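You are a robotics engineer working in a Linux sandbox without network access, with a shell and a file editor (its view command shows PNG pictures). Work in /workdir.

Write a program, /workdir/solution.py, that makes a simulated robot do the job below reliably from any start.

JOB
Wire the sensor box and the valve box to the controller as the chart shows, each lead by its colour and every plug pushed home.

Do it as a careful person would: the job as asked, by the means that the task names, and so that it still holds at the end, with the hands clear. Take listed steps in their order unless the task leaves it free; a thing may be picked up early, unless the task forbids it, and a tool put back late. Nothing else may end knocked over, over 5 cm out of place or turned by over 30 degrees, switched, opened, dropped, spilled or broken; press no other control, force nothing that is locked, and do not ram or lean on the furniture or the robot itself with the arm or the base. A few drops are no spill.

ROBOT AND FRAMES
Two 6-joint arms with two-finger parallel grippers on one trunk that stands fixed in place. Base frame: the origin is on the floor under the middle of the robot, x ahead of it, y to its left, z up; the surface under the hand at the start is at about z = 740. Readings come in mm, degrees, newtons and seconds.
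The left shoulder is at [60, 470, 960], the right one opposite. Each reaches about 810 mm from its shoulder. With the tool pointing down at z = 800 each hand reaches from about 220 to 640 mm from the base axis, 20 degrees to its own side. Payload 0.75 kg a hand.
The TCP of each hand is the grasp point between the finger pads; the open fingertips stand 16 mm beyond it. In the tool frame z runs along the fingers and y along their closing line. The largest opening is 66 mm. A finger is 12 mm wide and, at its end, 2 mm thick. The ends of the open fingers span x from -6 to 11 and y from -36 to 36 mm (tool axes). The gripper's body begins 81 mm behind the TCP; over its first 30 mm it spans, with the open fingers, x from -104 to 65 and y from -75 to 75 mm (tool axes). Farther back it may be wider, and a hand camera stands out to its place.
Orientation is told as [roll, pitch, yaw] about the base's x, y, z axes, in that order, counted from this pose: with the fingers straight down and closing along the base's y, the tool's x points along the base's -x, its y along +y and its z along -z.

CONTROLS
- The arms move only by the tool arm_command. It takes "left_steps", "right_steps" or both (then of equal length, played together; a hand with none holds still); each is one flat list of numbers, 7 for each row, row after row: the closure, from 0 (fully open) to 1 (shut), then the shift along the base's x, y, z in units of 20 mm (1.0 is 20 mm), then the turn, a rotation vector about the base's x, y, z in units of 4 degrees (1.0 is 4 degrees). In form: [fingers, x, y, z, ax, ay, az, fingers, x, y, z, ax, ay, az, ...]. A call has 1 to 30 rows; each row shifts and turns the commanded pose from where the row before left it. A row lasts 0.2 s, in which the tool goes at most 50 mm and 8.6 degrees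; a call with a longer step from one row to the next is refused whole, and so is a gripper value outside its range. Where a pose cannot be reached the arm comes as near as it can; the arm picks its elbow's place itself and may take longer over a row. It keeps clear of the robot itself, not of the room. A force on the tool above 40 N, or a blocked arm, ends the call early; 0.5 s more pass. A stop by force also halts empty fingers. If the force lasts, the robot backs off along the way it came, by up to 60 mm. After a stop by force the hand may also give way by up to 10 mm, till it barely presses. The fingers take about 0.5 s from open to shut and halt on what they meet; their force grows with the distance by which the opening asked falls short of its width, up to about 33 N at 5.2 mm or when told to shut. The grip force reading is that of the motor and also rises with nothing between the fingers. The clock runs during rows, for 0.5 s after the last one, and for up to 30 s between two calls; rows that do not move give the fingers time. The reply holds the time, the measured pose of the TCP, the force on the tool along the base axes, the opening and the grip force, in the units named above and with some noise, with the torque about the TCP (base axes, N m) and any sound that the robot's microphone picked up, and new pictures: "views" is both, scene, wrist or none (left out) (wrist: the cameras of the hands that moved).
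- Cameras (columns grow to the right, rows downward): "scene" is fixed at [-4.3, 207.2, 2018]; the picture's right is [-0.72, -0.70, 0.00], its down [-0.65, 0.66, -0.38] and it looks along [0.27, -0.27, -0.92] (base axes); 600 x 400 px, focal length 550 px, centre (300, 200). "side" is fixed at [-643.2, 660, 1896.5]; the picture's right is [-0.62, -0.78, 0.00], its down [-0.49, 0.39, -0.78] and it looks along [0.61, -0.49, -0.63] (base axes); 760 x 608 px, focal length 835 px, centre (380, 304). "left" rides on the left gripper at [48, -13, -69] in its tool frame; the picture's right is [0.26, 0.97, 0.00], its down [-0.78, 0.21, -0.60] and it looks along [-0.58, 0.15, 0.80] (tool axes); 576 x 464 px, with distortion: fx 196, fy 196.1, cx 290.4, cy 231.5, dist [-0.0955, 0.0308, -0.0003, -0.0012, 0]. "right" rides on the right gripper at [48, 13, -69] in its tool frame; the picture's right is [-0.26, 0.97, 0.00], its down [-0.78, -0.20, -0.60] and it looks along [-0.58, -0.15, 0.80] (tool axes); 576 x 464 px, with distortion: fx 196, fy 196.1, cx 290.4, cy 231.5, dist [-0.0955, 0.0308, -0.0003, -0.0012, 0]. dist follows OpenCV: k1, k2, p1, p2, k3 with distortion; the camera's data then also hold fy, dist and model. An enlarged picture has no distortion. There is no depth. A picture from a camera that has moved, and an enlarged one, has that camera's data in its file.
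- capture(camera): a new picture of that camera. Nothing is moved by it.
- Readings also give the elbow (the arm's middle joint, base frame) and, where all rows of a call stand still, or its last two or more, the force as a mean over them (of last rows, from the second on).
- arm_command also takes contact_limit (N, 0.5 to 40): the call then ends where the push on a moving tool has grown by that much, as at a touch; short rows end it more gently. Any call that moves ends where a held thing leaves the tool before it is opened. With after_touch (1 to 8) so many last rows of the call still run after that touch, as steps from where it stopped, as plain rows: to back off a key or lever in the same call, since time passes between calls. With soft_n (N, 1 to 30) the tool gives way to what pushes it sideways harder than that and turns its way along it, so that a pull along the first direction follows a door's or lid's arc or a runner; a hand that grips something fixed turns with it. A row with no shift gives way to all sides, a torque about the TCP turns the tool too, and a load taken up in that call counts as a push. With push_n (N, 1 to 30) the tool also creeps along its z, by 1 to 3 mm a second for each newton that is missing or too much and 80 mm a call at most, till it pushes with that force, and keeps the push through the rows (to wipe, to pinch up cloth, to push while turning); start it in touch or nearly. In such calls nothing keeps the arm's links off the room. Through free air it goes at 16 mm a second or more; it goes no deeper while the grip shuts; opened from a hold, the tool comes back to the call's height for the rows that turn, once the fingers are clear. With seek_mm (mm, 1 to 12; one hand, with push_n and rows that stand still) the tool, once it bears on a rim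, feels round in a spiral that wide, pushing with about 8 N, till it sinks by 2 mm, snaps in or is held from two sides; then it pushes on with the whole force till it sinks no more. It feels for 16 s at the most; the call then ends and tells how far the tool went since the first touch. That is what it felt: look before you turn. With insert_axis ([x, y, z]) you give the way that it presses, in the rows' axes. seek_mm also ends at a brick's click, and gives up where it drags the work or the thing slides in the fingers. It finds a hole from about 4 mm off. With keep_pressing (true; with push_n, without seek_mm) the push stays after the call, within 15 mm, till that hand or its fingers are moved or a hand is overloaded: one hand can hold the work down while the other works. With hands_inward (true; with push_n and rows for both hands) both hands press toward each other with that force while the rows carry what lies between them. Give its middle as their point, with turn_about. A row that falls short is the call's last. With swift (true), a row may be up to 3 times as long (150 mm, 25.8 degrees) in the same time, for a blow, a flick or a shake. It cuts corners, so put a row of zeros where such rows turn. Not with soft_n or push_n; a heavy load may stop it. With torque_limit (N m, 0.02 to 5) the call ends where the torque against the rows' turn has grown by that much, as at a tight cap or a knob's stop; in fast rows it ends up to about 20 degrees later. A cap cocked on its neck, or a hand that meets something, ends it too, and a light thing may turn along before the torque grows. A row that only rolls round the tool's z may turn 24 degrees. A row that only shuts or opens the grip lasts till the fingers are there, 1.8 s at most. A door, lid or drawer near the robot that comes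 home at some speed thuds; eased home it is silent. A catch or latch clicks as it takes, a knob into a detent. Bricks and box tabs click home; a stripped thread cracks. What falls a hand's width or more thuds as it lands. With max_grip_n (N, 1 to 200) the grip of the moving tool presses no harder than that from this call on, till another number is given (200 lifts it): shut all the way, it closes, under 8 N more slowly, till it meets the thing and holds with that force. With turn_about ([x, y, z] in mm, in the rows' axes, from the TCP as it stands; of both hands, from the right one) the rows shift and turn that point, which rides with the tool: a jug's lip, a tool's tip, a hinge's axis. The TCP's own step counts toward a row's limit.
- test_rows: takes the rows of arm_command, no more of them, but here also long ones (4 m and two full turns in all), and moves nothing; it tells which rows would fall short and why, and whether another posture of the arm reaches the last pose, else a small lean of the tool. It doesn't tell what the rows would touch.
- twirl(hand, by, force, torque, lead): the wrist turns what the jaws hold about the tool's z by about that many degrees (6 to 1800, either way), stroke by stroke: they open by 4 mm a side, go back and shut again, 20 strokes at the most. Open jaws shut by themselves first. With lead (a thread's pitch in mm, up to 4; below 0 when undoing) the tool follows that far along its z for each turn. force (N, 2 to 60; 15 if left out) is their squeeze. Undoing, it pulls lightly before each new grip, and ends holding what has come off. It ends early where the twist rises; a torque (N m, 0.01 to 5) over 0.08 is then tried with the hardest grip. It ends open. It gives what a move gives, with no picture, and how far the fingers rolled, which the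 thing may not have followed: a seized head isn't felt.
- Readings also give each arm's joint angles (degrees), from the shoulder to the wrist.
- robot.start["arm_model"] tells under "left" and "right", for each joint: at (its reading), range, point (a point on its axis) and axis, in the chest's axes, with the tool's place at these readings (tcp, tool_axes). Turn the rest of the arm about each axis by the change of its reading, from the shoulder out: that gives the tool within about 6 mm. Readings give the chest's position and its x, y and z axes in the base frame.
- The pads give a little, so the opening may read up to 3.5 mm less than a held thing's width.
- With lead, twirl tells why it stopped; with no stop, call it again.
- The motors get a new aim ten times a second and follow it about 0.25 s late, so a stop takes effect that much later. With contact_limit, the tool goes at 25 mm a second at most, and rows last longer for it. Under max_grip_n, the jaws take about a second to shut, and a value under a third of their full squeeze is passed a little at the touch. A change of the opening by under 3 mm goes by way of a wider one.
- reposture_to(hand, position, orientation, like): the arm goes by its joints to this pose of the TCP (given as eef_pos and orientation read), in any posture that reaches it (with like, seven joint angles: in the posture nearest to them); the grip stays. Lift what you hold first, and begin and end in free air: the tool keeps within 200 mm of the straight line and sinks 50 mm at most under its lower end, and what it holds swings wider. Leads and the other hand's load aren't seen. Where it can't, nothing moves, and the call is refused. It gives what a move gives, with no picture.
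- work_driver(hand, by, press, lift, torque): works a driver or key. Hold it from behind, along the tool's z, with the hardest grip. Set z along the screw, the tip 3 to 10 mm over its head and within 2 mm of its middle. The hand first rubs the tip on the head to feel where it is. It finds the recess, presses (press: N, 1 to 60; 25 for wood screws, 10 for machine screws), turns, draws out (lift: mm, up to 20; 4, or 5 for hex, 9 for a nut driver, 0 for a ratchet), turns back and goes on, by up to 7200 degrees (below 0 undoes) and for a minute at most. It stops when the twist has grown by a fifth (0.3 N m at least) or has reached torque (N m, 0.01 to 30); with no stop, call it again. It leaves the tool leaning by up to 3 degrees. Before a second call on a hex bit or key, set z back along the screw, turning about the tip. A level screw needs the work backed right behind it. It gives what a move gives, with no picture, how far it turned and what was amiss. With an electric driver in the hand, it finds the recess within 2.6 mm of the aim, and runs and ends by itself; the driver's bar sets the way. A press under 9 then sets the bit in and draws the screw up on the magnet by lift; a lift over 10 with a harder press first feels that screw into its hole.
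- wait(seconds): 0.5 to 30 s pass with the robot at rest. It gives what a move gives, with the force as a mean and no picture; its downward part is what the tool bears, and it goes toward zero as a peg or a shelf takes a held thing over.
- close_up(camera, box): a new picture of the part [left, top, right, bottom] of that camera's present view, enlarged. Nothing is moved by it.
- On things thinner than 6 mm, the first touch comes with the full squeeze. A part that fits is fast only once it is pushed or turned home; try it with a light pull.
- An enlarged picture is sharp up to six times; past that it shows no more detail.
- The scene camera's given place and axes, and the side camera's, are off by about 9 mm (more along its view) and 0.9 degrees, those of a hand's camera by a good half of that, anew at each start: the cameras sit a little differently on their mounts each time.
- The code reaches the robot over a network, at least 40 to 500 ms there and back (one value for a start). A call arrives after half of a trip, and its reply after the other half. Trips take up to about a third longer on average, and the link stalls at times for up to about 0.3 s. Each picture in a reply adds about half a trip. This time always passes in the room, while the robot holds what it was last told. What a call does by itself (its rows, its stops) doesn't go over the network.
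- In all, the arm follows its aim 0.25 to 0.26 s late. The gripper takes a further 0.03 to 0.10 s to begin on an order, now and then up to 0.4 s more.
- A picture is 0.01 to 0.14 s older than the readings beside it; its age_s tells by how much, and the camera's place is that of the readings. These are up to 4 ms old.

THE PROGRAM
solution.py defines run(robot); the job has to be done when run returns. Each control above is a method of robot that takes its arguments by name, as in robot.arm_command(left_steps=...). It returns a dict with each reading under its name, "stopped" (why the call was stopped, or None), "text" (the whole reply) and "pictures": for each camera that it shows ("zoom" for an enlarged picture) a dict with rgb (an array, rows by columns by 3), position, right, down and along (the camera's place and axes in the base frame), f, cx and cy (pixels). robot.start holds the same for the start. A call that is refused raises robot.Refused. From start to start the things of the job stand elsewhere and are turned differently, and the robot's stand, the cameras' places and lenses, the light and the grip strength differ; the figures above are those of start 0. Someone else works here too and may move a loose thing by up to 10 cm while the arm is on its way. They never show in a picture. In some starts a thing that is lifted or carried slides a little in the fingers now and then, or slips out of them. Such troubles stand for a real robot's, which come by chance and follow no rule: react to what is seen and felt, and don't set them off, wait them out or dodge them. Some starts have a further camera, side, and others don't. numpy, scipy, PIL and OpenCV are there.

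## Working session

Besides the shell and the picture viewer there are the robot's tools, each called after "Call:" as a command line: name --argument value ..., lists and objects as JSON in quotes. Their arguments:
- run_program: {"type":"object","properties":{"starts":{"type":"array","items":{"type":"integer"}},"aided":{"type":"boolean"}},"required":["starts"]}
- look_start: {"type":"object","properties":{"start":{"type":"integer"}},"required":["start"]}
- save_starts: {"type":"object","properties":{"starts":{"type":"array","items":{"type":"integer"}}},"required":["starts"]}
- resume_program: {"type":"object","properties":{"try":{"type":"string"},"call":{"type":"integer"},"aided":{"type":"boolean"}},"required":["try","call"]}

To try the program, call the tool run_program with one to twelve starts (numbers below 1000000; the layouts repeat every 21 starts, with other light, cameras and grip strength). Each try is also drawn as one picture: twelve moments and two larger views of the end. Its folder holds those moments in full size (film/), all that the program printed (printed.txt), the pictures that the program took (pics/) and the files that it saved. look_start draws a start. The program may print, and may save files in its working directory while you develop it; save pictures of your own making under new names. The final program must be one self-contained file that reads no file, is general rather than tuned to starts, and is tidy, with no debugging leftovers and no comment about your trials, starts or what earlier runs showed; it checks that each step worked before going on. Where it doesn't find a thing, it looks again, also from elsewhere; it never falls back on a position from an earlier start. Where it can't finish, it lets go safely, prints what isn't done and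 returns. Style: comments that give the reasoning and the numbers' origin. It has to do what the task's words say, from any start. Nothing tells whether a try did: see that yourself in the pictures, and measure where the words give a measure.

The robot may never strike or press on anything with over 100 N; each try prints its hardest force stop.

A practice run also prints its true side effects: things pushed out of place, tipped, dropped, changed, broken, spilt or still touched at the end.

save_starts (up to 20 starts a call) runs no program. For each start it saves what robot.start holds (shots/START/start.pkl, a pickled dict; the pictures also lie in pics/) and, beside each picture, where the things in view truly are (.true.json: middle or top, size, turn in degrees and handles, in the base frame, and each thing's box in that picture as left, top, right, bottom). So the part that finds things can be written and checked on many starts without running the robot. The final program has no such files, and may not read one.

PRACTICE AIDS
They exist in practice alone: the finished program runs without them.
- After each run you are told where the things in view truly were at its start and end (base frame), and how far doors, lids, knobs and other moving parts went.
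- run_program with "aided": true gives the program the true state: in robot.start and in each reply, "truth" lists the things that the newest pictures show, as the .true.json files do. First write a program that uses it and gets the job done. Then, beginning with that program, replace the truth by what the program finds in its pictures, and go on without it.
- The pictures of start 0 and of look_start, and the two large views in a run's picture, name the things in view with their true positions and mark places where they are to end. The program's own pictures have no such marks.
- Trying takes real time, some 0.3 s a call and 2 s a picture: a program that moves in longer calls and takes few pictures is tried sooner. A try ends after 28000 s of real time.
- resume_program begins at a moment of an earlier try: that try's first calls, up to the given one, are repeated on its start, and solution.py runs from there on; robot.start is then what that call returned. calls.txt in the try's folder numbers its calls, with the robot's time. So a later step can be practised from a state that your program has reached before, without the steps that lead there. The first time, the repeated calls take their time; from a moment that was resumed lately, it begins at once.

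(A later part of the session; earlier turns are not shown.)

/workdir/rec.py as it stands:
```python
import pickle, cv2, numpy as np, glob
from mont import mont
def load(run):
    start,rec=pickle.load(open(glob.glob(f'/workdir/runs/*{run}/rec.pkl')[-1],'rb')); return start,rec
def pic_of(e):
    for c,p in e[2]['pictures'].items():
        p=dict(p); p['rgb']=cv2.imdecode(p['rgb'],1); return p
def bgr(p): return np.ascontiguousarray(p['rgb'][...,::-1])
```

```bash
cd /workdir && sed -n 1,310p src/e_job.py
```

```text
# ---------------------------------------------------------------- the job

PIN_TIP = PLUG_FRONT + PIN_LENGTH
RESTING = 6.0                                # a lying plug's axis above the table
CARRYING = 66.0                              # a carried one's: it clears the seated plugs
HOVER = 48.0                                 # the fingertips above the table, clear of hanging cables
SKIM = 15.0                                  # the same, just clear of a lying barrel
GRIPPED = (8.5, 12.6)                        # the barrel, as the yielding pads let the opening read it
AJAR = 21.0                                  # 4 mm of air on each side of the barrel


def shifted(frame, shift):
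    return nudged(frame, np.r_[shift, 0, 0, 0])


def lifted(frame, height):
    return shifted(frame, UP * height)


def around(frame, half):
    """The corners of a block about a frame's origin."""
    return apply(frame, np.mgrid[-1:2:2, -1:2:2, -1:2:2].reshape(3, -1).T * half)


def grasp(lean, backward=False):
    """The tool's pose in a lying plug's frame: the fingertips are on the table, and the stretch of
    their pads that meets the barrel is centred on it."""
    height = TIP_Z * np.cos(lean) + TIP_NEAR * np.sin(lean) - RESTING
    middle = height * np.tan(lean) - (TIP_FAR + TIP_NEAR) / 2 / np.cos(lean)
    return pointing([-1, 0, 0], np.pi * backward) @ hand([-middle, 0, height], 0, lean)


def hand_points(opening):
    """Points on the fingers, the camera and the gripper's body, in the tool frame."""
    fingers = [(x, side * (opening / 2 + y), TIP_Z - up) for up in range(0, 70, 7) for side in (1, -1)
               for x in (TIP_FAR - 0.35 * up, TIP_NEAR + 0.19 * up) for y in (0, TIP_THICK + 0.43 * up)]
    camera = [(x, y, -62) for x in (30, 68) for y in (-35, 0, 35)]
    body = [(x, y, -81) for x in (-104, -50, 0, 65) for y in (-75, -25, 25, 75)]
    return np.array(fingers + camera + body, float)


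def holding(arm):
    return GRIPPED[0] < arm.opening < GRIPPED[1]


def cheapest(options):
    return min(options, key=lambda option: option[0])


class Job:
    def __init__(self, robot):
        self.arms = [Arm(robot, side) for side in ("left", "right")]
        self.active = self.arms[-1]
        self.row, self.wiring = None, {}
        self.seated = set()                  # the sockets whose plugs are home
        self.loose = {colour: [] for colour in HUES}
        self.views = {}                      # each arm's last pictures of the table
        self.setbacks = []                   # where a plug lay when a try with it failed

    def colour_of(self, socket):
        return next(colour for colour, ends in self.wiring.items() if socket in ends)

    def open_ends(self, *colours):
        return [socket for colour in colours or self.wiring for socket in self.wiring[colour] if socket not in self.seated]

    def setbacks_at(self, place):
        return sum(np.linalg.norm((place - other)[:2]) < 25 for other in self.setbacks)

    # -- room to move

    def use(self, arm):
        """Only one arm works at a time; the other waits aside."""
        if arm is not self.active:
            self.park(self.active)
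        self.active = arm

    def park(self, arm):
        self.travel(arm, parking(arm), opening=FULL_OPENING)

    def travel(self, arm, goal, **options):
        """Goes to a pose by a way above the leads and the boxes."""
        safe = TABLE + 110
        ends = [lifted(frame, safe - frame[2, 3]) for frame in (arm.pose, goal) if frame[2, 3] < safe - 10]
        return arm.go(*(end for end in ends if arm.posture(end) is not None), goal, **options)

    def clearance(self, tool, opening):
        """The hand's least distance from the boxes and the seated plugs."""
        points, least = apply(tool, hand_points(opening)), np.inf
        for box, frame in enumerate(self.row.boxes):
            half = BOX_SOCKETS[box][0] + BOX_END
            low, high = np.array([0, -half, -100]), np.array([BOX_DEPTH, half, BOX_TOPS[box]])
            local = apply(np.linalg.inv(frame), points)
            least = min(least, np.linalg.norm(local - np.clip(local, low, high), axis=1).min())
        for socket in self.seated:
            local = apply(np.linalg.inv(self.row.sockets[socket]), points)
            local[:, 0] -= np.clip(local[:, 0], PROFILE[0, 0] - PLUG_FRONT + 4, 0)
            least = min(least, np.linalg.norm(local, axis=1).min() - PLUG_RADIUS)
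        return least

    # -- planning

    def pick_cost(self, arm, tool):
        """What it costs to come down to this pose at the table; inf if that can't be done."""
        room = min(self.clearance(lifted(tool, height), AJAR) for height in (0, HOVER / 2, HOVER))
        if room < 2:
            return np.inf
        return max(arm.strain(tool), arm.strain(lifted(tool, HOVER))) + max(0, 10 - room) / 4

    def way_in(self, arm, held, socket):
        """The cheapest way to have the held plug home: (cost, the tool's pose). A plug may go in
        rolled about its own axis; that brings the wrist nearer to the shoulder."""
        best = (np.inf, None)
        # The farther the arm reaches across, the more it yields sideways when it pushes.
        across = max(0, abs(self.row.middles[socket][1] - arm.pivots[1][1]) - 400) / 40
        for roll in (0, 10, 20, 30, 40):
            if across + roll / 15 < best[0]:
                plug = self.row.sockets[socket] @ pose(turn([-arm.sign * rad(roll), 0, 0]), [-PLUG_FRONT, 0, 0])
                tool = plug @ np.linalg.inv(held)
                if self.clearance(tool, 2 * PLUG_RADIUS) > 2 and arm.reach_margin(tool) > 20:
                    strain = max(arm.strain(tool), arm.strain(shifted(tool, -40 * plug[:3, 0])))
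                    best = cheapest([best, (across + roll / 15 + strain, tool)])
        return best

    def best_grasp(self, plug, socket):
        """The cheapest grasp of a lying plug that also brings it home: (cost, arm, grasp)."""
        best = (np.inf, None, None)
        for lean in (25, 20, 30, 15, 35, 10):
            for arm in self.arms:
                # At 25 degrees the camera sees both the pin and the socket between the fingers.
                cost = abs(lean - 25) / 10 + 0.3 * (arm is not self.active)
                hold = grasp(rad(lean))
                if cost < best[0]:
                    cost += self.pick_cost(arm, plug.frame @ hold)
                if cost < best[0]:
                    cost += self.way_in(arm, np.linalg.inv(hold), socket)[0]
                best = cheapest([best, (cost, arm, hold)])
        return best

    def shadow(self, socket, places, loop=None):
        """How much a plug in this socket would hinder picking at these places. Its cable runs
        straight out for 60 mm, swings toward its `loop`, and reaches the table after about 130 mm."""
        to_socket = np.linalg.inv(self.row.sockets[socket])
        back, aside = (apply(to_socket, places)[:, :2] * [-1, 1]).T
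        if loop is not None:
            x, y, _ = apply(to_socket, loop)
            aside = aside - y * np.clip((back - 60) / max(-x - 60, 100), 0, 1) ** 2
        return np.clip((42 - abs(aside)) / 25, 0, 1) * np.interp(back, [45, 70, 130, 220], [4, 1.5, 1, 0])

    def clutter(self, colour, frame):
        """The share of other leads in the last pictures of where the fingers would grip a plug."""
        spots = apply(frame, np.mgrid[-12:12.1:3, -16:16.1:2, -2:-1].reshape(3, -1).T)
        shares = [0.0]
        for picture in sum(self.views.values(), []):
            pixels = picture.project(spots)
            if picture.shows(pixels).all():
                shares.append(picture.sample(picture.mask("lead") - picture.mask(colour), pixels).mean())
        return max(shares)

    def next_step(self):
        """The loose plug to take next, its socket, and a plug that must first be moved from
        under that socket, or None. The order is the one in which the least comes to hang over
        plugs that are still to be picked up."""
        steps = []
        for colour, plugs in self.loose.items():
            # The left plug goes to the left socket, so that the lead doesn't cross itself.
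            plugs, ends = sorted(plugs, key=lambda plug: -plug.middle[1]), self.open_ends(colour)
            if len(plugs) == 1:
                ends.sort(key=lambda end: np.linalg.norm(self.row.middles[end] - plugs[0].middle))
            steps += zip(plugs, ends)
        places = np.array([plug.middle for plug, _ in steps])
        shadows = np.array([self.shadow(socket, places, apply(plug.frame, [-130, 0, 0])) for plug, socket in steps])
        np.fill_diagonal(shadows, 0)

        @functools.lru_cache(None)
        def cost_from(first, left):
            rest = left - {first}
            return shadows[first, list(rest)].sum() + min((cost_from(k, rest) for k in rest), default=0)

        # A cable across the place of the grip covers an eighth of it. It may well be gone later.
        costs = [cost_from(k, frozenset(range(len(steps)))) + 0.3 * shadows[k].sum()
                 + min(12 * self.clutter(plug.colour, plug.frame), 1.5) + 0.7 * self.setbacks_at(plug.middle)
                 + 0.5 * (len(self.loose[plug.colour]) < len(self.open_ends(plug.colour)))
                 + 0.2 * ((socket < len(SOCKETS) / 2) != (self.active.side == "left"))
                 for k, (plug, socket) in enumerate(steps)]
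        note('steps', [(s[1], round(float(c), 1)) for c, s in zip(costs, steps)], 'shadow', shadows[np.argmin(costs)])
        best = int(np.argmin(costs))
        under = int(np.argmax(shadows[best]))
        return steps[best], steps[under] if shadows[best, under] > 2 and not self.setbacks_at(places[under]) else None

    def free_place(self, arm, plug, hold, socket, joints):
        """Where best to set a plug down with this grasp: (cost, the tool's pose). It should lie free,
        near where it was, and point at the boxes. `joints` is the posture from which it comes."""
        left = apply(np.linalg.inv(self.row.frame), plug.middle)[1]
        lefts = np.unique(np.clip(left + np.arange(-100, 101, 20), -270, 270))    # the table is as wide as the row
        places = apply(self.row.frame, [(-back, y, TABLE + RESTING - SOCKET_Z) for back in (80, 110, 140, 170) for y in lefts])
        costs = (np.linalg.norm(places - plug.middle, axis=1) + abs(places[:, 1] - self.row.middles[socket][1])) / 120
        costs += sum(self.shadow(other, places) * (2 if other in self.seated else 1)
                     for ends in self.wiring.values() for other in ends if other != socket)
        for other in sum(self.loose.values(), []):
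            costs += np.clip(6 - np.linalg.norm(places - other.middle, axis=1) / 10, 0, None)
        costs += [12 * self.clutter(plug.colour, pointing(place, self.row.numbers[3])) + self.setbacks_at(place) for place in places]
        best = (np.inf, None)
        for k in np.argsort(costs)[:15]:
            for heading in (0, 30, -30, 60, -60, 90, -90, 120, -120):
                cost = costs[k] + abs(heading) / 20
                tool = pointing(places[k], self.row.numbers[3] + rad(heading)) @ hold
                if cost < best[0]:
                    cost += self.pick_cost(arm, tool)
                if cost < best[0] and abs(arm.posture(tool) - joints).max() < rad(150):
                    best = (cost, tool)
        return best

    def way_down(self, arm, plug, hold, cables):
        """Where the fingertips should come down, ahead and aside of their place on the barrel, so
        that no cable gets under or between them. From ahead or behind they comb crossing cables
        off the barrel; from aside, shut and above the barrel, they push hanging ones away."""
        middle = apply(hold, [(TIP_FAR + TIP_NEAR) / 2, 0, TIP_Z])[0]
        height = cables[:, 2] + RESTING

        def caught(ahead, aside, opening):
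            beyond = np.maximum(abs(cables[:, 0] - middle - ahead) - (TIP_NEAR - TIP_FAR) / 2,
                                abs(cables[:, 1] - aside) - opening / 2 - TIP_THICK) - CABLE_RADIUS
            return np.clip(1 - beyond / 4, 0, 1)     # the fingers land within about 4 mm

        ways = [(np.inf, 0, 0)]
        for ahead in (0, 8, -8, 16, -16, 24):
            for aside in (0, 14, -14, 22, -22, 30, -30):
                risks = caught(ahead, 0, AJAR)
                if aside:
                    risks = np.maximum(risks * np.interp(height, [6, SKIM - 2, SKIM + 4], [1, 0.5, 0]),
                                       caught(ahead, aside, 0) * (height > 7))
                cost = risks.max(initial=0) + abs(ahead) / 120 + abs(aside) / 120
                tool = plug.frame @ shifted(hold, [ahead, aside, 0])
                if cost < cheapest(ways)[0] and self.pick_cost(arm, tool) < np.inf:
                    ways.append((cost, ahead, aside))
        note('way down', len(cables), cheapest(ways), 'plain', float(caught(0, 0, AJAR).max(initial=0)))
        return cheapest(ways)[1:]

    # -- looking

    def read_wiring(self):
        for x, y, z, lean in ((380, 120, 1070, 55), (330, 40, 1020, 62), (300, 220, 1100, 58), (400, 60, 980, 70)):
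            for arm in sorted(self.arms, key=lambda arm: arm is not self.active):
                self.use(arm)
                if self.travel(arm, hand([x, arm.sign * y, z], 0, rad(lean)), opening=FULL_OPENING):
                    wiring = read_chart(overview(arm), self.row)
                    note('wiring', wiring)
                    # each lead joins one of the end boxes to the controller
                    if wiring and all([SOCKETS[end][0] for end in ends].count(1) == 1 for ends in wiring.values()):
                        return wiring
        raise Unfinished("the chart can't be read")

    def plugs_in(self, picture, colour):
        """The plugs of this colour that lie before the boxes."""
        def on_bench(points):
            return (self.row.depth_in(points) < 10) & (points[:, 0] > 120) & (abs(points[:, 1]) < 620)

        homes = [apply(self.row.sockets[socket], [-PLUG_FRONT, 0, 0]) for socket in self.wiring[colour]]
        plugs = [plug for plug in find_plugs(picture, colour, self.row.table, on_bench) if plug.middle[2] < self.row.table + 22
                 and all(np.linalg.norm(np.cross(unit(plug.middle - picture.eye), home - picture.eye)) > 12 for home in homes)]
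        for plug in plugs:
            middle = plug.middle
            if np.linalg.norm(middle - picture.eye) > 160:       # from afar, its size tells its range badly
                middle = picture.on_level(picture.project(middle[None]), self.row.table + RESTING)[0]
            plug.frame, plug.colour = pointing(middle, heading_of(plug.frame)), colour
        return plugs

    def look_over(self, arm, aside=110.0, back=220.0, lean=40.0):
        """Looks at the table from before the boxes, `aside` from their middle, and notes the plugs."""
        self.use(arm)
        stations = [self.row.frame @ hand([-back, arm.sign * (aside + more), 145], 0, rad(lean - less))
                    for more in (0, 60, 120, 180) for less in (0, 12, 24)]
        station = next((frame for frame in stations if arm.strain(frame) < 2), None)
        if station is None or not self.travel(arm, station, opening=FULL_OPENING):
            return
        pictures = self.views[arm] = overview(arm)
        for picture in pictures:
            picture.pose = arm.pose @ arm.mount
            arm.correct(picture, self.row)
        for colour in HUES:
            if self.open_ends(colour):
                seen = [plug for picture in pictures for plug in self.plugs_in(picture, colour)]
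                self.remember(colour, sorted(seen, key=lambda plug: -plug.edges))
        note('over', arm.side, {c: [(*p.middle[:2].round().tolist(), round(np.degrees(heading_of(p.frame))), p.edges) for p in v] for c, v in self.loose.items() if v})

    def remember(self, colour, seen):
        """Keeps as many plugs as the lead has loose ends: those just seen, then those seen before."""
        kept = []
        for plug in seen + self.loose[colour]:
            if all(np.linalg.norm((plug.middle - other.middle)[:2]) > (11 if plug in seen else 25) for other in kept):
                kept.append(plug)
        self.loose[colour] = kept[:len(self.open_ends(colour))]

    def look_closely(self, arm, plug, hold):
        """The plug as seen from just above it, and the cables round it; None if it isn't there.
        A cable that hides it from one place doesn't from the next."""
        for aside in (0, 30, -30):
            tool = plug.frame @ shifted(hold, [0, aside, HOVER])
            if arm.strain(tool) == np.inf or self.clearance(tool, AJAR + 9) < 2 and aside:
                continue
            if not (arm.go(tool) if arm.pose[2, 3] < tool[2, 3] + 10 else self.travel(arm, tool, opening=AJAR + 9)):
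                return None
            picture = arm.look(around(lifted(plug.frame, 10), [48, 35, 18]))
            seen = self.plugs_in(picture, plug.colour)
            note('hover', plug.colour, plug.middle, [(p.middle.round(1).tolist(), round(np.degrees(heading_of(p.frame))), p.edges) for p in seen], truly(arm, plug.colour))
            for found in seen:
                miss = difference(found.frame, plug.frame)
                if np.linalg.norm(miss[:2]) < 20 and abs(miss[5]) < rad(20):
```

```bash
cd /workdir && sed -n 311,600p src/e_job.py; cat exp8.py
```

```text
                    return found, find_cables(picture, plug.colour, found)
        return None

    def look_at_held(self, arm, colour, held, socket):
        """The held plug's pose in the tool frame, or None; the socket beyond it corrects the arm."""
        picture = arm.look(np.r_[around(arm.pose @ held, [32, 12, 10]), around(self.row.sockets[socket], [1, 16, 16])])
        rims = arm.correct(picture, self.row)
        plug = find_held(picture, colour, arm.pose @ held)
        note('slip', plug and difference(np.linalg.inv(arm.pose) @ plug.frame, held) * [1, 1, 1, 57, 57, 57], 'rim', rims[socket], truly(arm, colour))
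        return plug and np.linalg.inv(arm.pose) @ plug.frame

    def gap_at(self, socket):
        """Looks at a socket from above: how far its plug is from home, or None if none is seen."""
        frame = self.row.sockets[socket]
        arm = self.arms[int(frame[1, 3] < 0)]
        self.use(arm)
        for back, aside, lean in ((75, 0, 38), (60, 45, 30), (60, -45, 30), (110, 20, 48)):
            views = [frame @ pose(turn([-arm.sign * rad(roll), 0, 0])) @ hand([-back, arm.sign * aside, 75], 0, rad(lean))
                     for roll in (0, 20, 35)]
            view = next((view for view in views if arm.strain(view) < 3), None)
            if view is not None and self.travel(arm, view, opening=FULL_OPENING):
                picture = arm.look(around(frame @ pose(position=[-20, 0, 0]), [30, 60, 12]))
                gap = find_gap(picture, self.colour_of(socket), frame) if arm.correct(picture, self.row).any() else None
                if gap is not None:
                    return gap
        return None

    # -- handling a plug

    def pick(self, arm, plug, hold):
        """Grips a lying plug. Gives its pose in the tool frame, or None if it wasn't there."""
        self.use(arm)
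        self.loose[plug.colour].remove(plug)
        sight = self.look_closely(arm, plug, hold)
        if sight is None:
            return None
        plug, cables = sight
        ahead, aside = self.way_down(arm, plug, hold, cables)

        def at(ahead, aside, height):
            return plug.frame @ shifted(hold, [ahead, aside, height])

        ready = True
        if aside:
            arm.grip(0)
            ready = (arm.go(at(ahead, aside, HOVER), within=3.0) and arm.go(at(ahead, aside, SKIM + 1), within=2.0)
                     and arm.go(at(ahead, 0, SKIM + 1), pace=6.0))
            arm.grip(AJAR)
        elif np.linalg.norm((arm.pose[:3, 3] - at(ahead, 0, 0)[:3, 3])[:2]) > 5:
            ready = arm.go(at(ahead, 0, HOVER), opening=AJAR)
        ready = ready and arm.go(at(ahead, 0, SKIM), opening=AJAR, within=2.0)
        if ahead:
            ready = ready and arm.go(at(ahead, 0, 1), learn=False) and arm.go(at(0, 0, 1), pace=5.0, learn=False)
        # The last 1.5 mm make sure that the fingertips rest on the table.
        if not (ready and arm.go(at(0, 0, -1.5), learn=False)):
            return None
        note('down', (np.linalg.inv(plug.frame) @ arm.pose)[:3, 3] - hold[:3, 3], arm.force)
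        return self.shut_on(arm, plug.frame)

    def shut_on(self, arm, plug):
        """Shuts the fingers, which pushes the plug into their middle plane. Gives its pose there."""
        arm.grip(0)
        note('grip', arm.opening)
        held = np.linalg.inv(arm.pose) @ plug
        axis, across = unit(held[:3, 0] * [1, 0, 1]), np.array([0, np.sign(held[1, 1]), 0])
        return pose(np.c_[axis, across, np.cross(axis, across)], held[:3, 3] * [1, 0, 1])

    def carry(self, arm, held, goal, **options):
        """Lifts the held plug, and takes it over the other leads to the tool pose `goal`."""
        ends = [lifted(frame, self.row.table + CARRYING - (frame @ held)[2, 3]) for frame in (arm.pose, goal)]
        return arm.go(*(end for end in ends if arm.posture(end) is not None), goal, pace=20.0, **options)

    def let_go(self, arm):
        """Opens the fingers and draws them out along themselves, or else straight up."""
        arm.grip(AJAR + 2)
        if not arm.go(arm.pose @ pose(position=[0, 0, -45]), learn=False):
            arm.go(lifted(arm.pose, 45), learn=False)

    def put_down(self, arm, plug, hold, held, socket):
        """Sets whatever is still in the fingers down on a free place, and lets go."""
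        tool = self.free_place(arm, plug, hold, socket, arm.joints + arm.offsets)[1] if arm.opening > 1.0 else None
        if tool is not None:
            lowest = apply(tool @ held, [[PIN_TIP, 0, -2], [-PLUG_FRONT, 0, -RESTING]])[:, 2].min()
            note('put down', tool[:3, 3], np.degrees(heading_of(tool @ held)))
            self.carry(arm, held, lifted(tool, 1.5 + max(0.0, self.row.table - lowest)), learn=False)
        self.let_go(arm)

    def before(self, home, socket, gap):
        """The tool's pose with the pin's tip this far before the socket, and 0.7 mm high: the hand
        sinks by about that much as it creeps forward."""
        return shifted(home, self.row.sockets[socket][:3, :3] @ [-PIN_LENGTH - gap, 0, 0.7])

    def viewpoint(self, arm, home, socket):
        """A pose before the socket from which the camera sees it between the fingers."""
        return lifted(self.before(home, socket, 16), -3.5) @ pose(position=[0, 0.4 * arm.mount[1, 3], 0])

    def pin_tip(self, arm, held, socket):
        return apply(np.linalg.inv(self.row.sockets[socket]) @ arm.pose @ held, [PIN_TIP, 0, 0])

    def enter(self, arm, held, home, socket):
        """Tries to slide the pin into the hole, gently. The arm stops within 2 mm of its aim but
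        the hole takes only 1.3, so it may take some goes. Tells whether the way was free."""
        touches = 0
        for goes_left in range(9, -1, -1):
            # Coming straight in leaves each joint's friction on the side it has during the push.
            if not (arm.go(self.before(home, socket, 9)) and arm.go(self.before(home, socket, 2.5)) and holding(arm)):
                return False
            tip = self.pin_tip(arm, held, socket)
            note('tip', tip)
            if np.hypot(tip[1], tip[2] - 0.7) < (1.3 if goes_left > 4 else 2.0) or not goes_left:
                touches += 1
                if touches == 4 or not goes_left:        # the last go is left to the robot's own search
                    break
                # The pin goes 8 mm deep before it meets the socket's spring.
                arm.go(self.before(home, socket, -6), pace=3.0, learn=False)
                note('enter', self.pin_tip(arm, held, socket), truly(arm, self.colour_of(socket)))
                if self.pin_tip(arm, held, socket)[0] > 3.2:
                    break
        return True

    def push(self, arm, held, socket, forces):
        """Feels for the hole and pushes the plug in. Tells whether it snapped home."""
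        frame, colour = self.row.sockets[socket], self.colour_of(socket)
        for force in forces:
            if force > forces[0]:
                # More force tips the plug in the fingers unless its pin is well in, and straight.
                held = self.look_at_held(arm, colour, held, socket) if arm.stopped and holding(arm) else None
                if held is None or self.pin_tip(arm, held, socket)[0] < 5 or (arm.pose @ held)[:3, 0] @ frame[:3, 0] < 0.97:
                    break
            arm.send([], rest=3, push_n=force, seek_mm=5 if force == forces[0] else 1, insert_axis=frame[:3, 0].tolist())
            note('push', force, self.pin_tip(arm, held, socket), arm.heard, arm.opening, truly(arm, colour))
            if "snap" in arm.heard:
                return True
        if not arm.stopped:
            arm.back_off(-30 * frame[:3, 0])
        return False

    def plug_in(self, arm, held, socket):
        """Pushes the held plug home from before its socket, or else draws it back. Gives whether it
        is home, and its pose in the tool frame."""
        # 14 N seat a plug that goes in straight; friction on its side may call for more.
        for forces in ((14, 18), (14, 18), (14, 18, 22), (14, 18, 22)):
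            if not holding(arm):
                break
            seen = self.look_at_held(arm, self.colour_of(socket), held, socket)
            held = held if seen is None else seen
            home = self.way_in(arm, held, socket)[1]
            if home is None:
                break
            if self.enter(arm, held, home, socket) and self.push(arm, held, socket, forces):
                return True, held
            depth = self.pin_tip(arm, held, socket)[0]
            if depth > -8:
                arm.go(shifted(arm.pose, (-14 - depth) * self.row.sockets[socket][:3, 0]), pace=6.0, learn=False)
            arm.go(self.viewpoint(arm, home, socket), within=3.0)
        return False, held

    def finish(self, arm, plug, hold, held, socket):
        """Plugs the held plug in, or lays it down again. Tells whether it is home."""
        home, held = self.plug_in(arm, held, socket)
        if home:
            self.seated.add(socket)
            self.let_go(arm)
        else:
            self.put_down(arm, plug, hold, held, socket)
        return home

    def wire(self, plug, socket, arm, hold):
        """Takes a lying plug to its socket. Tells whether it is home."""
        held = self.pick(arm, plug, hold)
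        home = None if held is None or not holding(arm) else self.way_in(arm, held, socket)[1]
        if home is None:                     # no plug in the fingers, or a cable as well
            self.let_go(arm)
            return False
        if not self.carry(arm, held, self.viewpoint(arm, home, socket), within=3.0):
            self.put_down(arm, plug, hold, held, socket)
            return False
        return self.finish(arm, plug, hold, held, socket)

    def move_aside(self, plug, socket):
        """Lays a plug where it is easier to take, by any grasp. Tells whether there was one."""
        best = (np.inf, None, None)
        for lean, backward in ((20, False), (10, False), (0, False), (0, True), (10, True), (20, True)):
            for arm in self.arms:
                hold = grasp(rad(lean), backward)
                cost = self.pick_cost(arm, plug.frame @ hold)
                if cost < best[0]:
                    cost += self.free_place(arm, plug, hold, socket, arm.posture(plug.frame @ hold))[0]
                best = cheapest([best, (cost, arm, hold)])
        _, arm, hold = best
        note('ASIDE', plug.colour, plug.middle, best[0])
        if arm is None:
            return False
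        held = self.pick(arm, plug, hold)
        if held is None:
            self.let_go(arm)
        else:
            self.put_down(arm, plug, hold, held, socket)
        return True

    def plug_in_again(self, socket, gap):
        """Draws out a plug that sits in its socket without having snapped, and starts afresh."""
        frame, hold = self.row.sockets[socket], grasp(rad(25))
        _, home, arm = cheapest((*self.way_in(arm, np.linalg.inv(hold), socket), arm) for arm in self.arms)
        if home is None:
            return
        self.use(arm)
        tool = shifted(home, -gap * frame[:3, 0])
        note('AGAIN', socket, gap)
        if (self.travel(arm, tool @ pose(position=[0, 0, -45]), opening=AJAR)
                and arm.go(tool @ pose(position=[0, 0, -SKIM]), within=2.0) and arm.go(tool, learn=False)):
            held = self.shut_on(arm, tool @ np.linalg.inv(hold))
            if holding(arm) and arm.go(self.before(home, socket, 14), pace=6.0, learn=False):
                arm.go(self.viewpoint(arm, home, socket), within=3.0)
                plug = SimpleNamespace(colour=self.colour_of(socket), middle=(arm.pose @ held)[:3, 3])
                self.finish(arm, plug, hold, held, socket)
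                return
        self.let_go(arm)

    # -- the whole

    def search(self):
        """Looks for the missing plugs, from more and more places and in their sockets."""
        stations = ((110, 220, 40), (110, 260, 12), (40, 160, 20), (230, 160, 20), (300, 250, 20), (130, 130, 5))
        for station in stations:
            for arm in sorted(self.arms, key=lambda arm: arm is not self.active):
                self.look_over(arm, *station)
                if any(self.loose.values()):
                    return
            for socket in self.open_ends() if station is stations[0] else ():
                gap = self.gap_at(socket)
                if gap is not None:
                    return self.plug_in_again(socket, gap)
        raise Unfinished("no loose plug is to be seen")

    def step(self):
        (plug, socket), under = self.next_step()
        _, arm, hold = self.best_grasp(plug, socket)
        note('STEP', plug.colour, socket, arm and arm.side, plug.middle, arm and np.degrees(np.arcsin(hold[0, 2])))
        # A plug that has twice failed where it lies gets a new place.
        if under or arm is None or self.setbacks_at(plug.middle) % 3 == 2:
            plug, socket = under or (plug, socket)
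            if not self.move_aside(plug, socket):
                self.loose[plug.colour].remove(plug)
        elif self.wire(plug, socket, arm, hold):
            plug = None
        if plug:
            note('SETBACK')
            self.setbacks.append(plug.middle)
        if self.open_ends():
            self.look_over(self.active)

    def check(self):
        """Looks at every plug once more; those that aren't home count as open again."""
        for socket in sorted(self.seated, reverse=self.active.side == "right"):
            gap = self.gap_at(socket)
            # A plug that is home seems 1 to 3 mm off the box, and the spring holds any other 4 mm farther.
            if gap is None or gap > 4.5:
                self.seated.remove(socket)
        return not self.open_ends()

    def work(self):
        self.row = survey(self.arms)
        self.wiring = self.read_wiring()
        for arm in sorted(self.arms, key=lambda arm: arm is not self.active):
            self.look_over(arm)
        for _ in range(40):                  # five tries for each plug
            if not self.open_ends() and self.check():
                return
            if any(self.loose.values()):
                self.step()
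            else:
                self.search()
        raise Unfinished("too many tries failed")


def run(robot):
    job = Job(robot)
    try:
        job.work()
        print("Done: all plugs snapped home, and are seen in their sockets.")
    except (Unfinished, robot.Refused) as reason:
        missing = [f"{job.colour_of(socket)} to {SOCKET_NAMES[socket]}" for socket in job.open_ends()]
        print(f"Not done, because {reason}. Not known to be home: {', '.join(missing) or 'any plug'}.")
        if job.active.asked == 0:
            job.let_go(job.active)
    for arm in job.arms:
        job.park(arm)
    note('END', sorted(job.seated), len(job.setbacks))

STIFF=np.array([100,600,600,50,80,30.])*1000
def run(robot):
    global PLAY
    arms=[Arm(robot,s) for s in ('left','right')]
    row=survey(arms)
    note('row',row.numbers)
    for a in arms:
        for y in (225,90,0,-45):
            roll=0 if y>50 else 20
            fr=row.frame@pose(turn([-a.sign*rad(roll),0,0]),[0,a.sign*y,0])
            g=fr@hand([-25,0,10],0,rad(25))
            if a.strain(g)==np.inf: continue
            a.go(lifted(shifted(g,[-40,0,0]),50),opening=0)
            for name,pl in (('A',(.2,.5,.33,0,0,0)),('B',(.3,.8,.45,0,0,0)),('C',(.3,.8,.45,.2,.2,.2))):
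                PLAY=rad(pl)
                a.go(shifted(g,[-14,0,-3.5]),learn=False); out=[]
                for gap in (13,9,6,3.5,1,-1.5,-4):
                    goal=shifted(g,[2-gap,0,0]); a.go(goal); out.append(difference(a.pose,goal)[:3].round(1).tolist())
                note('CREEP',a.side,y,name,out)
            a.go(shifted(g,[9,0,0])); base=a.force.copy(); 
            a.send([nudged(a.aim,np.r_[d,0,0,0,0,0]) for d in (2,4,6)],rest=3)
            J=a.chain(a.joints)[1]; C=J@np.diag(1/STIFF)@J[:3].T; lag0=None
            for fx in (6,10,14,14,18,18):
                miss=np.array([fx,0,0])+(a.force-base)
                d=0.8*C@miss
                ok=a.send([nudged(a.aim,d*s) for s in (.33,.67,1)],rest=3)
                lag=difference(a.aim,a.chain(a.joints)[0])
                if lag0 is None: lag0,f0=lag,a.force.copy()
                note('P',a.side,y,fx,a.pose[:3,3],'F',a.force-base,'lag',(lag-lag0)[:3],'model',(C@(f0-a.force))[:3])
                if not ok: break
            a.go(shifted(g,[-20,0,0]),learn=False)
            a.go(lifted(shifted(g,[-40,0,0]),50),learn=False)
        a.go(parking(a))
```

```bash
cd /workdir && ls runs | tail -20; cat sheet.py; sed -n 1,200p runs/012_start8/log.txt | sed -n 14,45p | cut -c1-260; python3 sheet.py 012_start8 2 1.0 107 117
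```

```text
007_start12
008_start1
008_start3
009_start1
010_start1
011_start1
011_start13
011_start3
011_start7
012_start13
012_start3
012_start7
012_start8
013_start1
013_start7
014_start1
014_start7
015_start7
016_start1
016_start13
# sheet.py run cols scale calls...: montage of the pictures of these calls (a-b ranges allowed), turned upright
import sys
from rec import *
start,rec=load(sys.argv[1]); cols=int(sys.argv[2]); sc=float(sys.argv[3]); want=set()
for a in sys.argv[4:]:
    p=a.split('-'); want|=set(range(int(p[0]),int(p[-1])+1))
ims=[(i+1,bgr(pic_of(e))) for i,e in enumerate(rec) if i+1 in want and e[2]['pictures']]
mont([cv2.resize(cv2.rotate(m,cv2.ROTATE_180),(int(576*sc),int(464*sc)),interpolation=cv2.INTER_AREA) for i,m in ims],cols,'/workdir/v/a.png',[i for i,m in ims])
print(len(ims),ims[0][1].shape)
[29] dots [400.25 436.85 500.52 532.25 564.06 595.71 627.25 657.56 716.88 750.12] [0.45 0.43 0.4  0.38 0.52 0.51 0.46 0.45 0.66 0.65]
[29] wiring {'red': (0, 2), 'yellow': (1, 4), 'green': (5, 8), 'blue': (7, 9)}
[32] over right {'red': [(476.0, 184.0, 30, 67)], 'yellow': [(493.0, 110.0, -36, 80), (471.0, 72.0, -73, 76)], 'green': [(438.0, -68.0, -14, 89), (453.0, -10.0, -14, 87)], 'blue': [(338.0, -185.0, 29, 85), (371.0, -236.0, 29, 85)]}
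[36] over left {'red': [(433.0, 230.0, 36, 63), (476.0, 183.0, 30, 61)], 'yellow': [(472.0, 70.0, -75, 79), (492.0, 109.0, -39, 77)], 'green': [(438.0, -69.0, -14, 90), (452.0, -10.0, -14, 88)], 'blue': [(338.0, -185.0, 29, 85), (371.0, -236.0, 29, 85)]}
[36] steps [(0, 5.5), (2, 9.7), (1, 5.2), (4, 6.5), (5, 4.9), (8, 4.2), (7, 4.2), (9, 4.2)] shadow [0. 0. 0. 0. 0. 0. 0. 0.]
[36] STEP green 8 right [437.89 -69.01 743.53] 25.00
[39] hover green [437.89 -69.01 743.53] [([438.9, -69.2, 745.4], -14, 86)] [(451, -5, 746, -13, 0), (437, -63, 746, -13, 0)]
[39] way down 0 ((0.0), 0, 0) plain 0.00
[42] down [-0.85 -0.56  0.01] [-2.9 -3.   2.4]
[43] grip 11.30
[46] held [(47, 14, 17), (47, 14, 17), (47, 14, 17), (37, 3, 17), (47, 14, 17)]
[46] slip [ 0.38  0.03  0.79  0.26 -3.28  0.55] rim 0.88 [(453, -17, 746, 44, 0), (469, -206, 770, -1, 4)]
[48] tip [-3.83 -0.69 -1.08]
[50] tip [-4.22  1.48  0.89]
[52] tip [-3.67  0.03  1.9 ]
[53] enter [ 3.46 -0.67 -0.93] [(453, -17, 746, 46, 0), (489, -210, 775, 0, 1)]
[54] push 14 [15.16 -0.47 -2.45] snap 11.30 [(453, -18, 746, 48, 0), (500, -210, 776, 0, 1)]
[59] over right {'red': [(476.0, 184.0, 30, 55), (433.0, 230.0, 36, 63)], 'yellow': [(493.0, 110.0, -36, 82), (471.0, 72.0, -76, 77)], 'green': [(455.0, -24.0, 47, 88)], 'blue': [(338.0, -185.0, 30, 75), (371.0, -236.0, 31, 66)]}
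[59] steps [(0, 5.7), (2, 10.5), (1, 5.4), (4, 5.6), (5, 4.0), (7, 5.5), (9, 4.7)] shadow [0. 0. 0. 0. 0. 0. 0.]
[59] STEP green 5 right [454.92 -23.78 743.53] 25.00
[61] hover green [454.92 -23.78 743.53] [([458.5, -24.5, 747.8], 47, 87)] [(453, -18, 746, 48, 0), (500, -210, 776, 0, 1)]
[61] way down 0 ((0.0), 0, 0) plain 0.00
[65] down [1.26 0.18 0.8 ] [-1.4 -2.5  1.8]
[66] grip 10.90
[70] held [(49, 13, 18), (49, 13, 18), (50, 13, 19), (49, 13, 18), (49, 13, 18)]
[70] slip [ 0.96  0.07 -0.49  0.12  0.78  0.26] rim 1.00 [(469, -26, 768, 0, 1), (500, -210, 776, 0, 0)]
[72] tip [-2.4   0.36  2.12]
[74] tip [-2.75  1.2   4.93]
[76] tip [-3.95  2.22  4.92]
[78] tip [-3.49  0.28  1.23]
[79] enter [ 1.48  1.74 -1.15] [(488, -31, 775, -1, 2), (500, -210, 776, 0, 0)]
[81] tip [-5.22  0.   -0.94]
2 (461, 576, 3)
```

View /workdir/v/a.png

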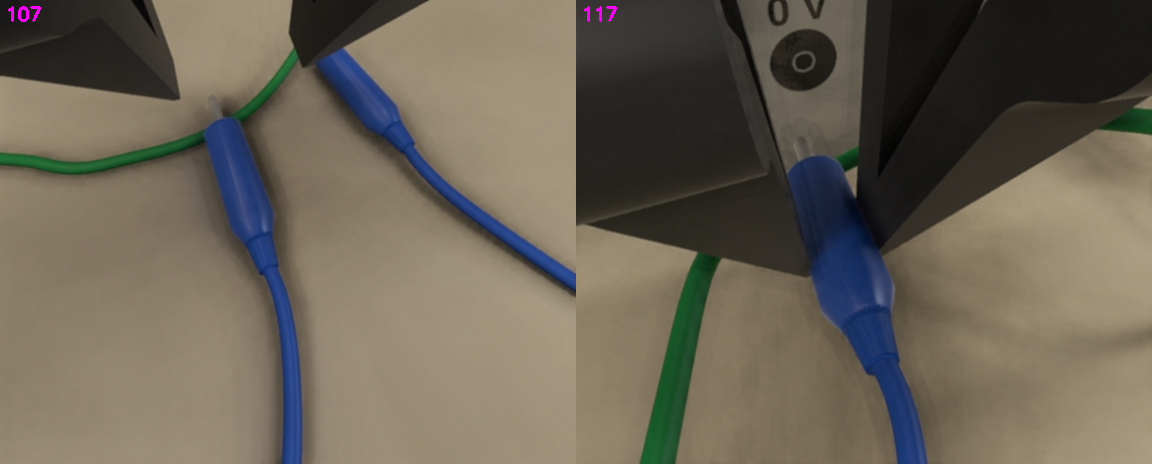

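```bash
cd /workdir && sed -n 46,100p runs/012_start8/log.txt | cut -c1-250; python3 sheet.py 012_start8 3 0.7 101-105 137 150-165
```

```text
[83] tip [-3.42  2.22  6.2 ]
[85] tip [-3.98  1.75  4.83]
[87] tip [-3.05  2.35  4.74]
[89] tip [-4.02  0.35  3.36]
[91] tip [-3.54  2.02  5.44]
[92] push 14 [ 2.95  5.03 -1.2 ] None 10.90 [(487, -29, 777, 3, 11), (500, -210, 776, 0, 0)]
[99] held [(52, 15, 18), (52, 15, 18), (52, 15, 18), (52, 15, 18), (52, 15, 18)]
[99] slip [  1.64  -0.05  -0.27   0.04 -15.32  -0.08] rim 0.91 [(470, -27, 773, 0, 17), (500, -210, 776, 0, 0)]
[99] put down [433.93 -43.49 755.65] -1.03
[102] SETBACK
[105] over right {'red': [(476.0, 184.0, 30, 67), (433.0, 230.0, 36, 63)], 'yellow': [(493.0, 110.0, -36, 82), (471.0, 73.0, -76, 74)], 'green': [(452.0, -36.0, 34, 88)], 'blue': [(334.0, -198.0, 24, 85), (371.0, -236.0, 30, 85)]}
[105] steps [(0, 5.7), (2, 10.6), (1, 5.4), (4, 4.2), (5, 4.7), (7, 4.0), (9, 4.0)] shadow [0. 0. 0. 0. 0. 0. 0.]
[105] STEP blue 7 right [ 333.7  -197.55  743.53] 15.00
[107] hover blue [ 333.7  -197.55  743.53] [([335.6, -195.9, 750.4], 26, 85), ([372.2, -234.7, 748.0], 26, 74)] [(335, -192, 746, 27, 0), (372, -229, 746, 34, 0)]
[107] way down 352 ((0.0), 0, 0) plain 0.00
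[111] down [ 0.29  0.32 -0.7 ] [-0.3 -1.3  1.9]
[112] grip 11.10
[117] held [(40, 14, 11), (41, 14, 12), (41, 14, 12), (40, 14, 11), (40, 14, 11)]
[117] slip [-0.33  0.2   2.34  0.08  1.81  0.31] rim 1.00 [(469, -116, 765, -1, 1), (385, -229, 746, -36, 0)]
[119] tip [-1.    2.18  6.43]
[121] tip [-2.67  1.12  3.54]
[123] tip [-3.04  0.54  3.13]
[125] tip [-3.23  2.29  2.84]
[127] tip [-2.92  1.04  3.45]
[129] tip [-4.15  0.74  2.19]
[130] enter [ 3.7  -0.02 -0.5 ] [(491, -122, 775, 0, 3), (386, -230, 746, -43, 0)]
[131] push 14 [11.63  0.38 -2.17] None 11.20 [(497, -123, 775, 0, 2), (387, -230, 746, -46, 0)]
[137] held [(44, 14, 13), (44, 14, 13), (44, 14, 13), (44, 14, 13), (28, 1, 12)]
[137] slip [ 1.27  0.03 -1.14 -0.03  1.53 -0.07] rim 0.91 [(470, -119, 772, 0, 1), (387, -231, 746, -47, 0)]
[139] tip [-3.24  0.72  2.62]
[141] tip [-3.34  1.17  2.79]
[143] tip [-3.27  0.71  2.65]
[145] tip [-3.16  1.9   3.69]
[147] tip [-4.04  1.47  3.22]
[149] tip [-3.66  1.32  2.9 ]
[151] tip [-3.56  0.77  3.11]
[153] tip [-4.21  1.68  2.47]
[155] tip [-3.26  1.1   3.49]
[157] tip [-4.45  0.49  1.74]
[158] push 14 [11.28 -0.24  0.4 ] None 11.10 [(497, -122, 777, 0, -2), (387, -231, 746, -47, 0)]
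[160] STOPPED stopped in row 4 (right hand): the held thing left the tool; the commanded pose is now the
[166] SETBACK
[169] over right {'red': [(476.0, 184.0, 30, 69), (433.0, 230.0, 36, 63)], 'yellow': [(493.0, 110.0, -36, 80), (472.0, 72.0, -74, 77)], 'green': [(503.0, 20.0, 59, 89)], 'blue': [(387.0, -236.0, -48, 87)]}
[169] steps [(0, 5.7), (2, 10.5), (1, 5.4), (4, 9.4), (5, 4.0), (9, 4.5)] shadow [0. 0. 0. 0. 0. 0.]
[169] STEP green 5 None [502.82  19.68 743.53] None
[169] ASIDE green [502.82  19.68 743.53] inf
[169] SETBACK
[172] over right {'red': [(476.0, 184.0, 30, 64), (433.0, 230.0, 36, 63)], 'yellow': [(493.0, 110.0, -36, 81), (472.0, 73.0, -74, 76)], 'green': [(503.0, 20.0, 60, 89)], 'blue': [(387.0, -236.0, -48, 88)]}
[172] steps [(0, 5.7), (2, 10.5), (1, 5.4), (4, 9.4), (5, 4.7), (9, 4.5)] shadow [0. 0. 0. 0. 0. 0.]
[172] STEP blue 9 right [ 387.31 -236.37  743.53] 25.00
[174] hover blue [ 387.31 -236.37  743.53] [([386.8, -232.0, 748.8], -49, 85)] [(495, -123, 775, 0, 1), (388, -231, 746, -48, 0)]
[174] way down 0 ((0.0), 0, 0) plain 0.00
[176] down [-1.59 -0.14  0.73] [-1.5 -0.8  1.3]
[177] grip 11.10
[180] held [(42, 13, 14), (42, 13, 14), (42, 13, 14), (42, 13, 14), (42, 13, 14)]
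3 (461, 576, 3)
```

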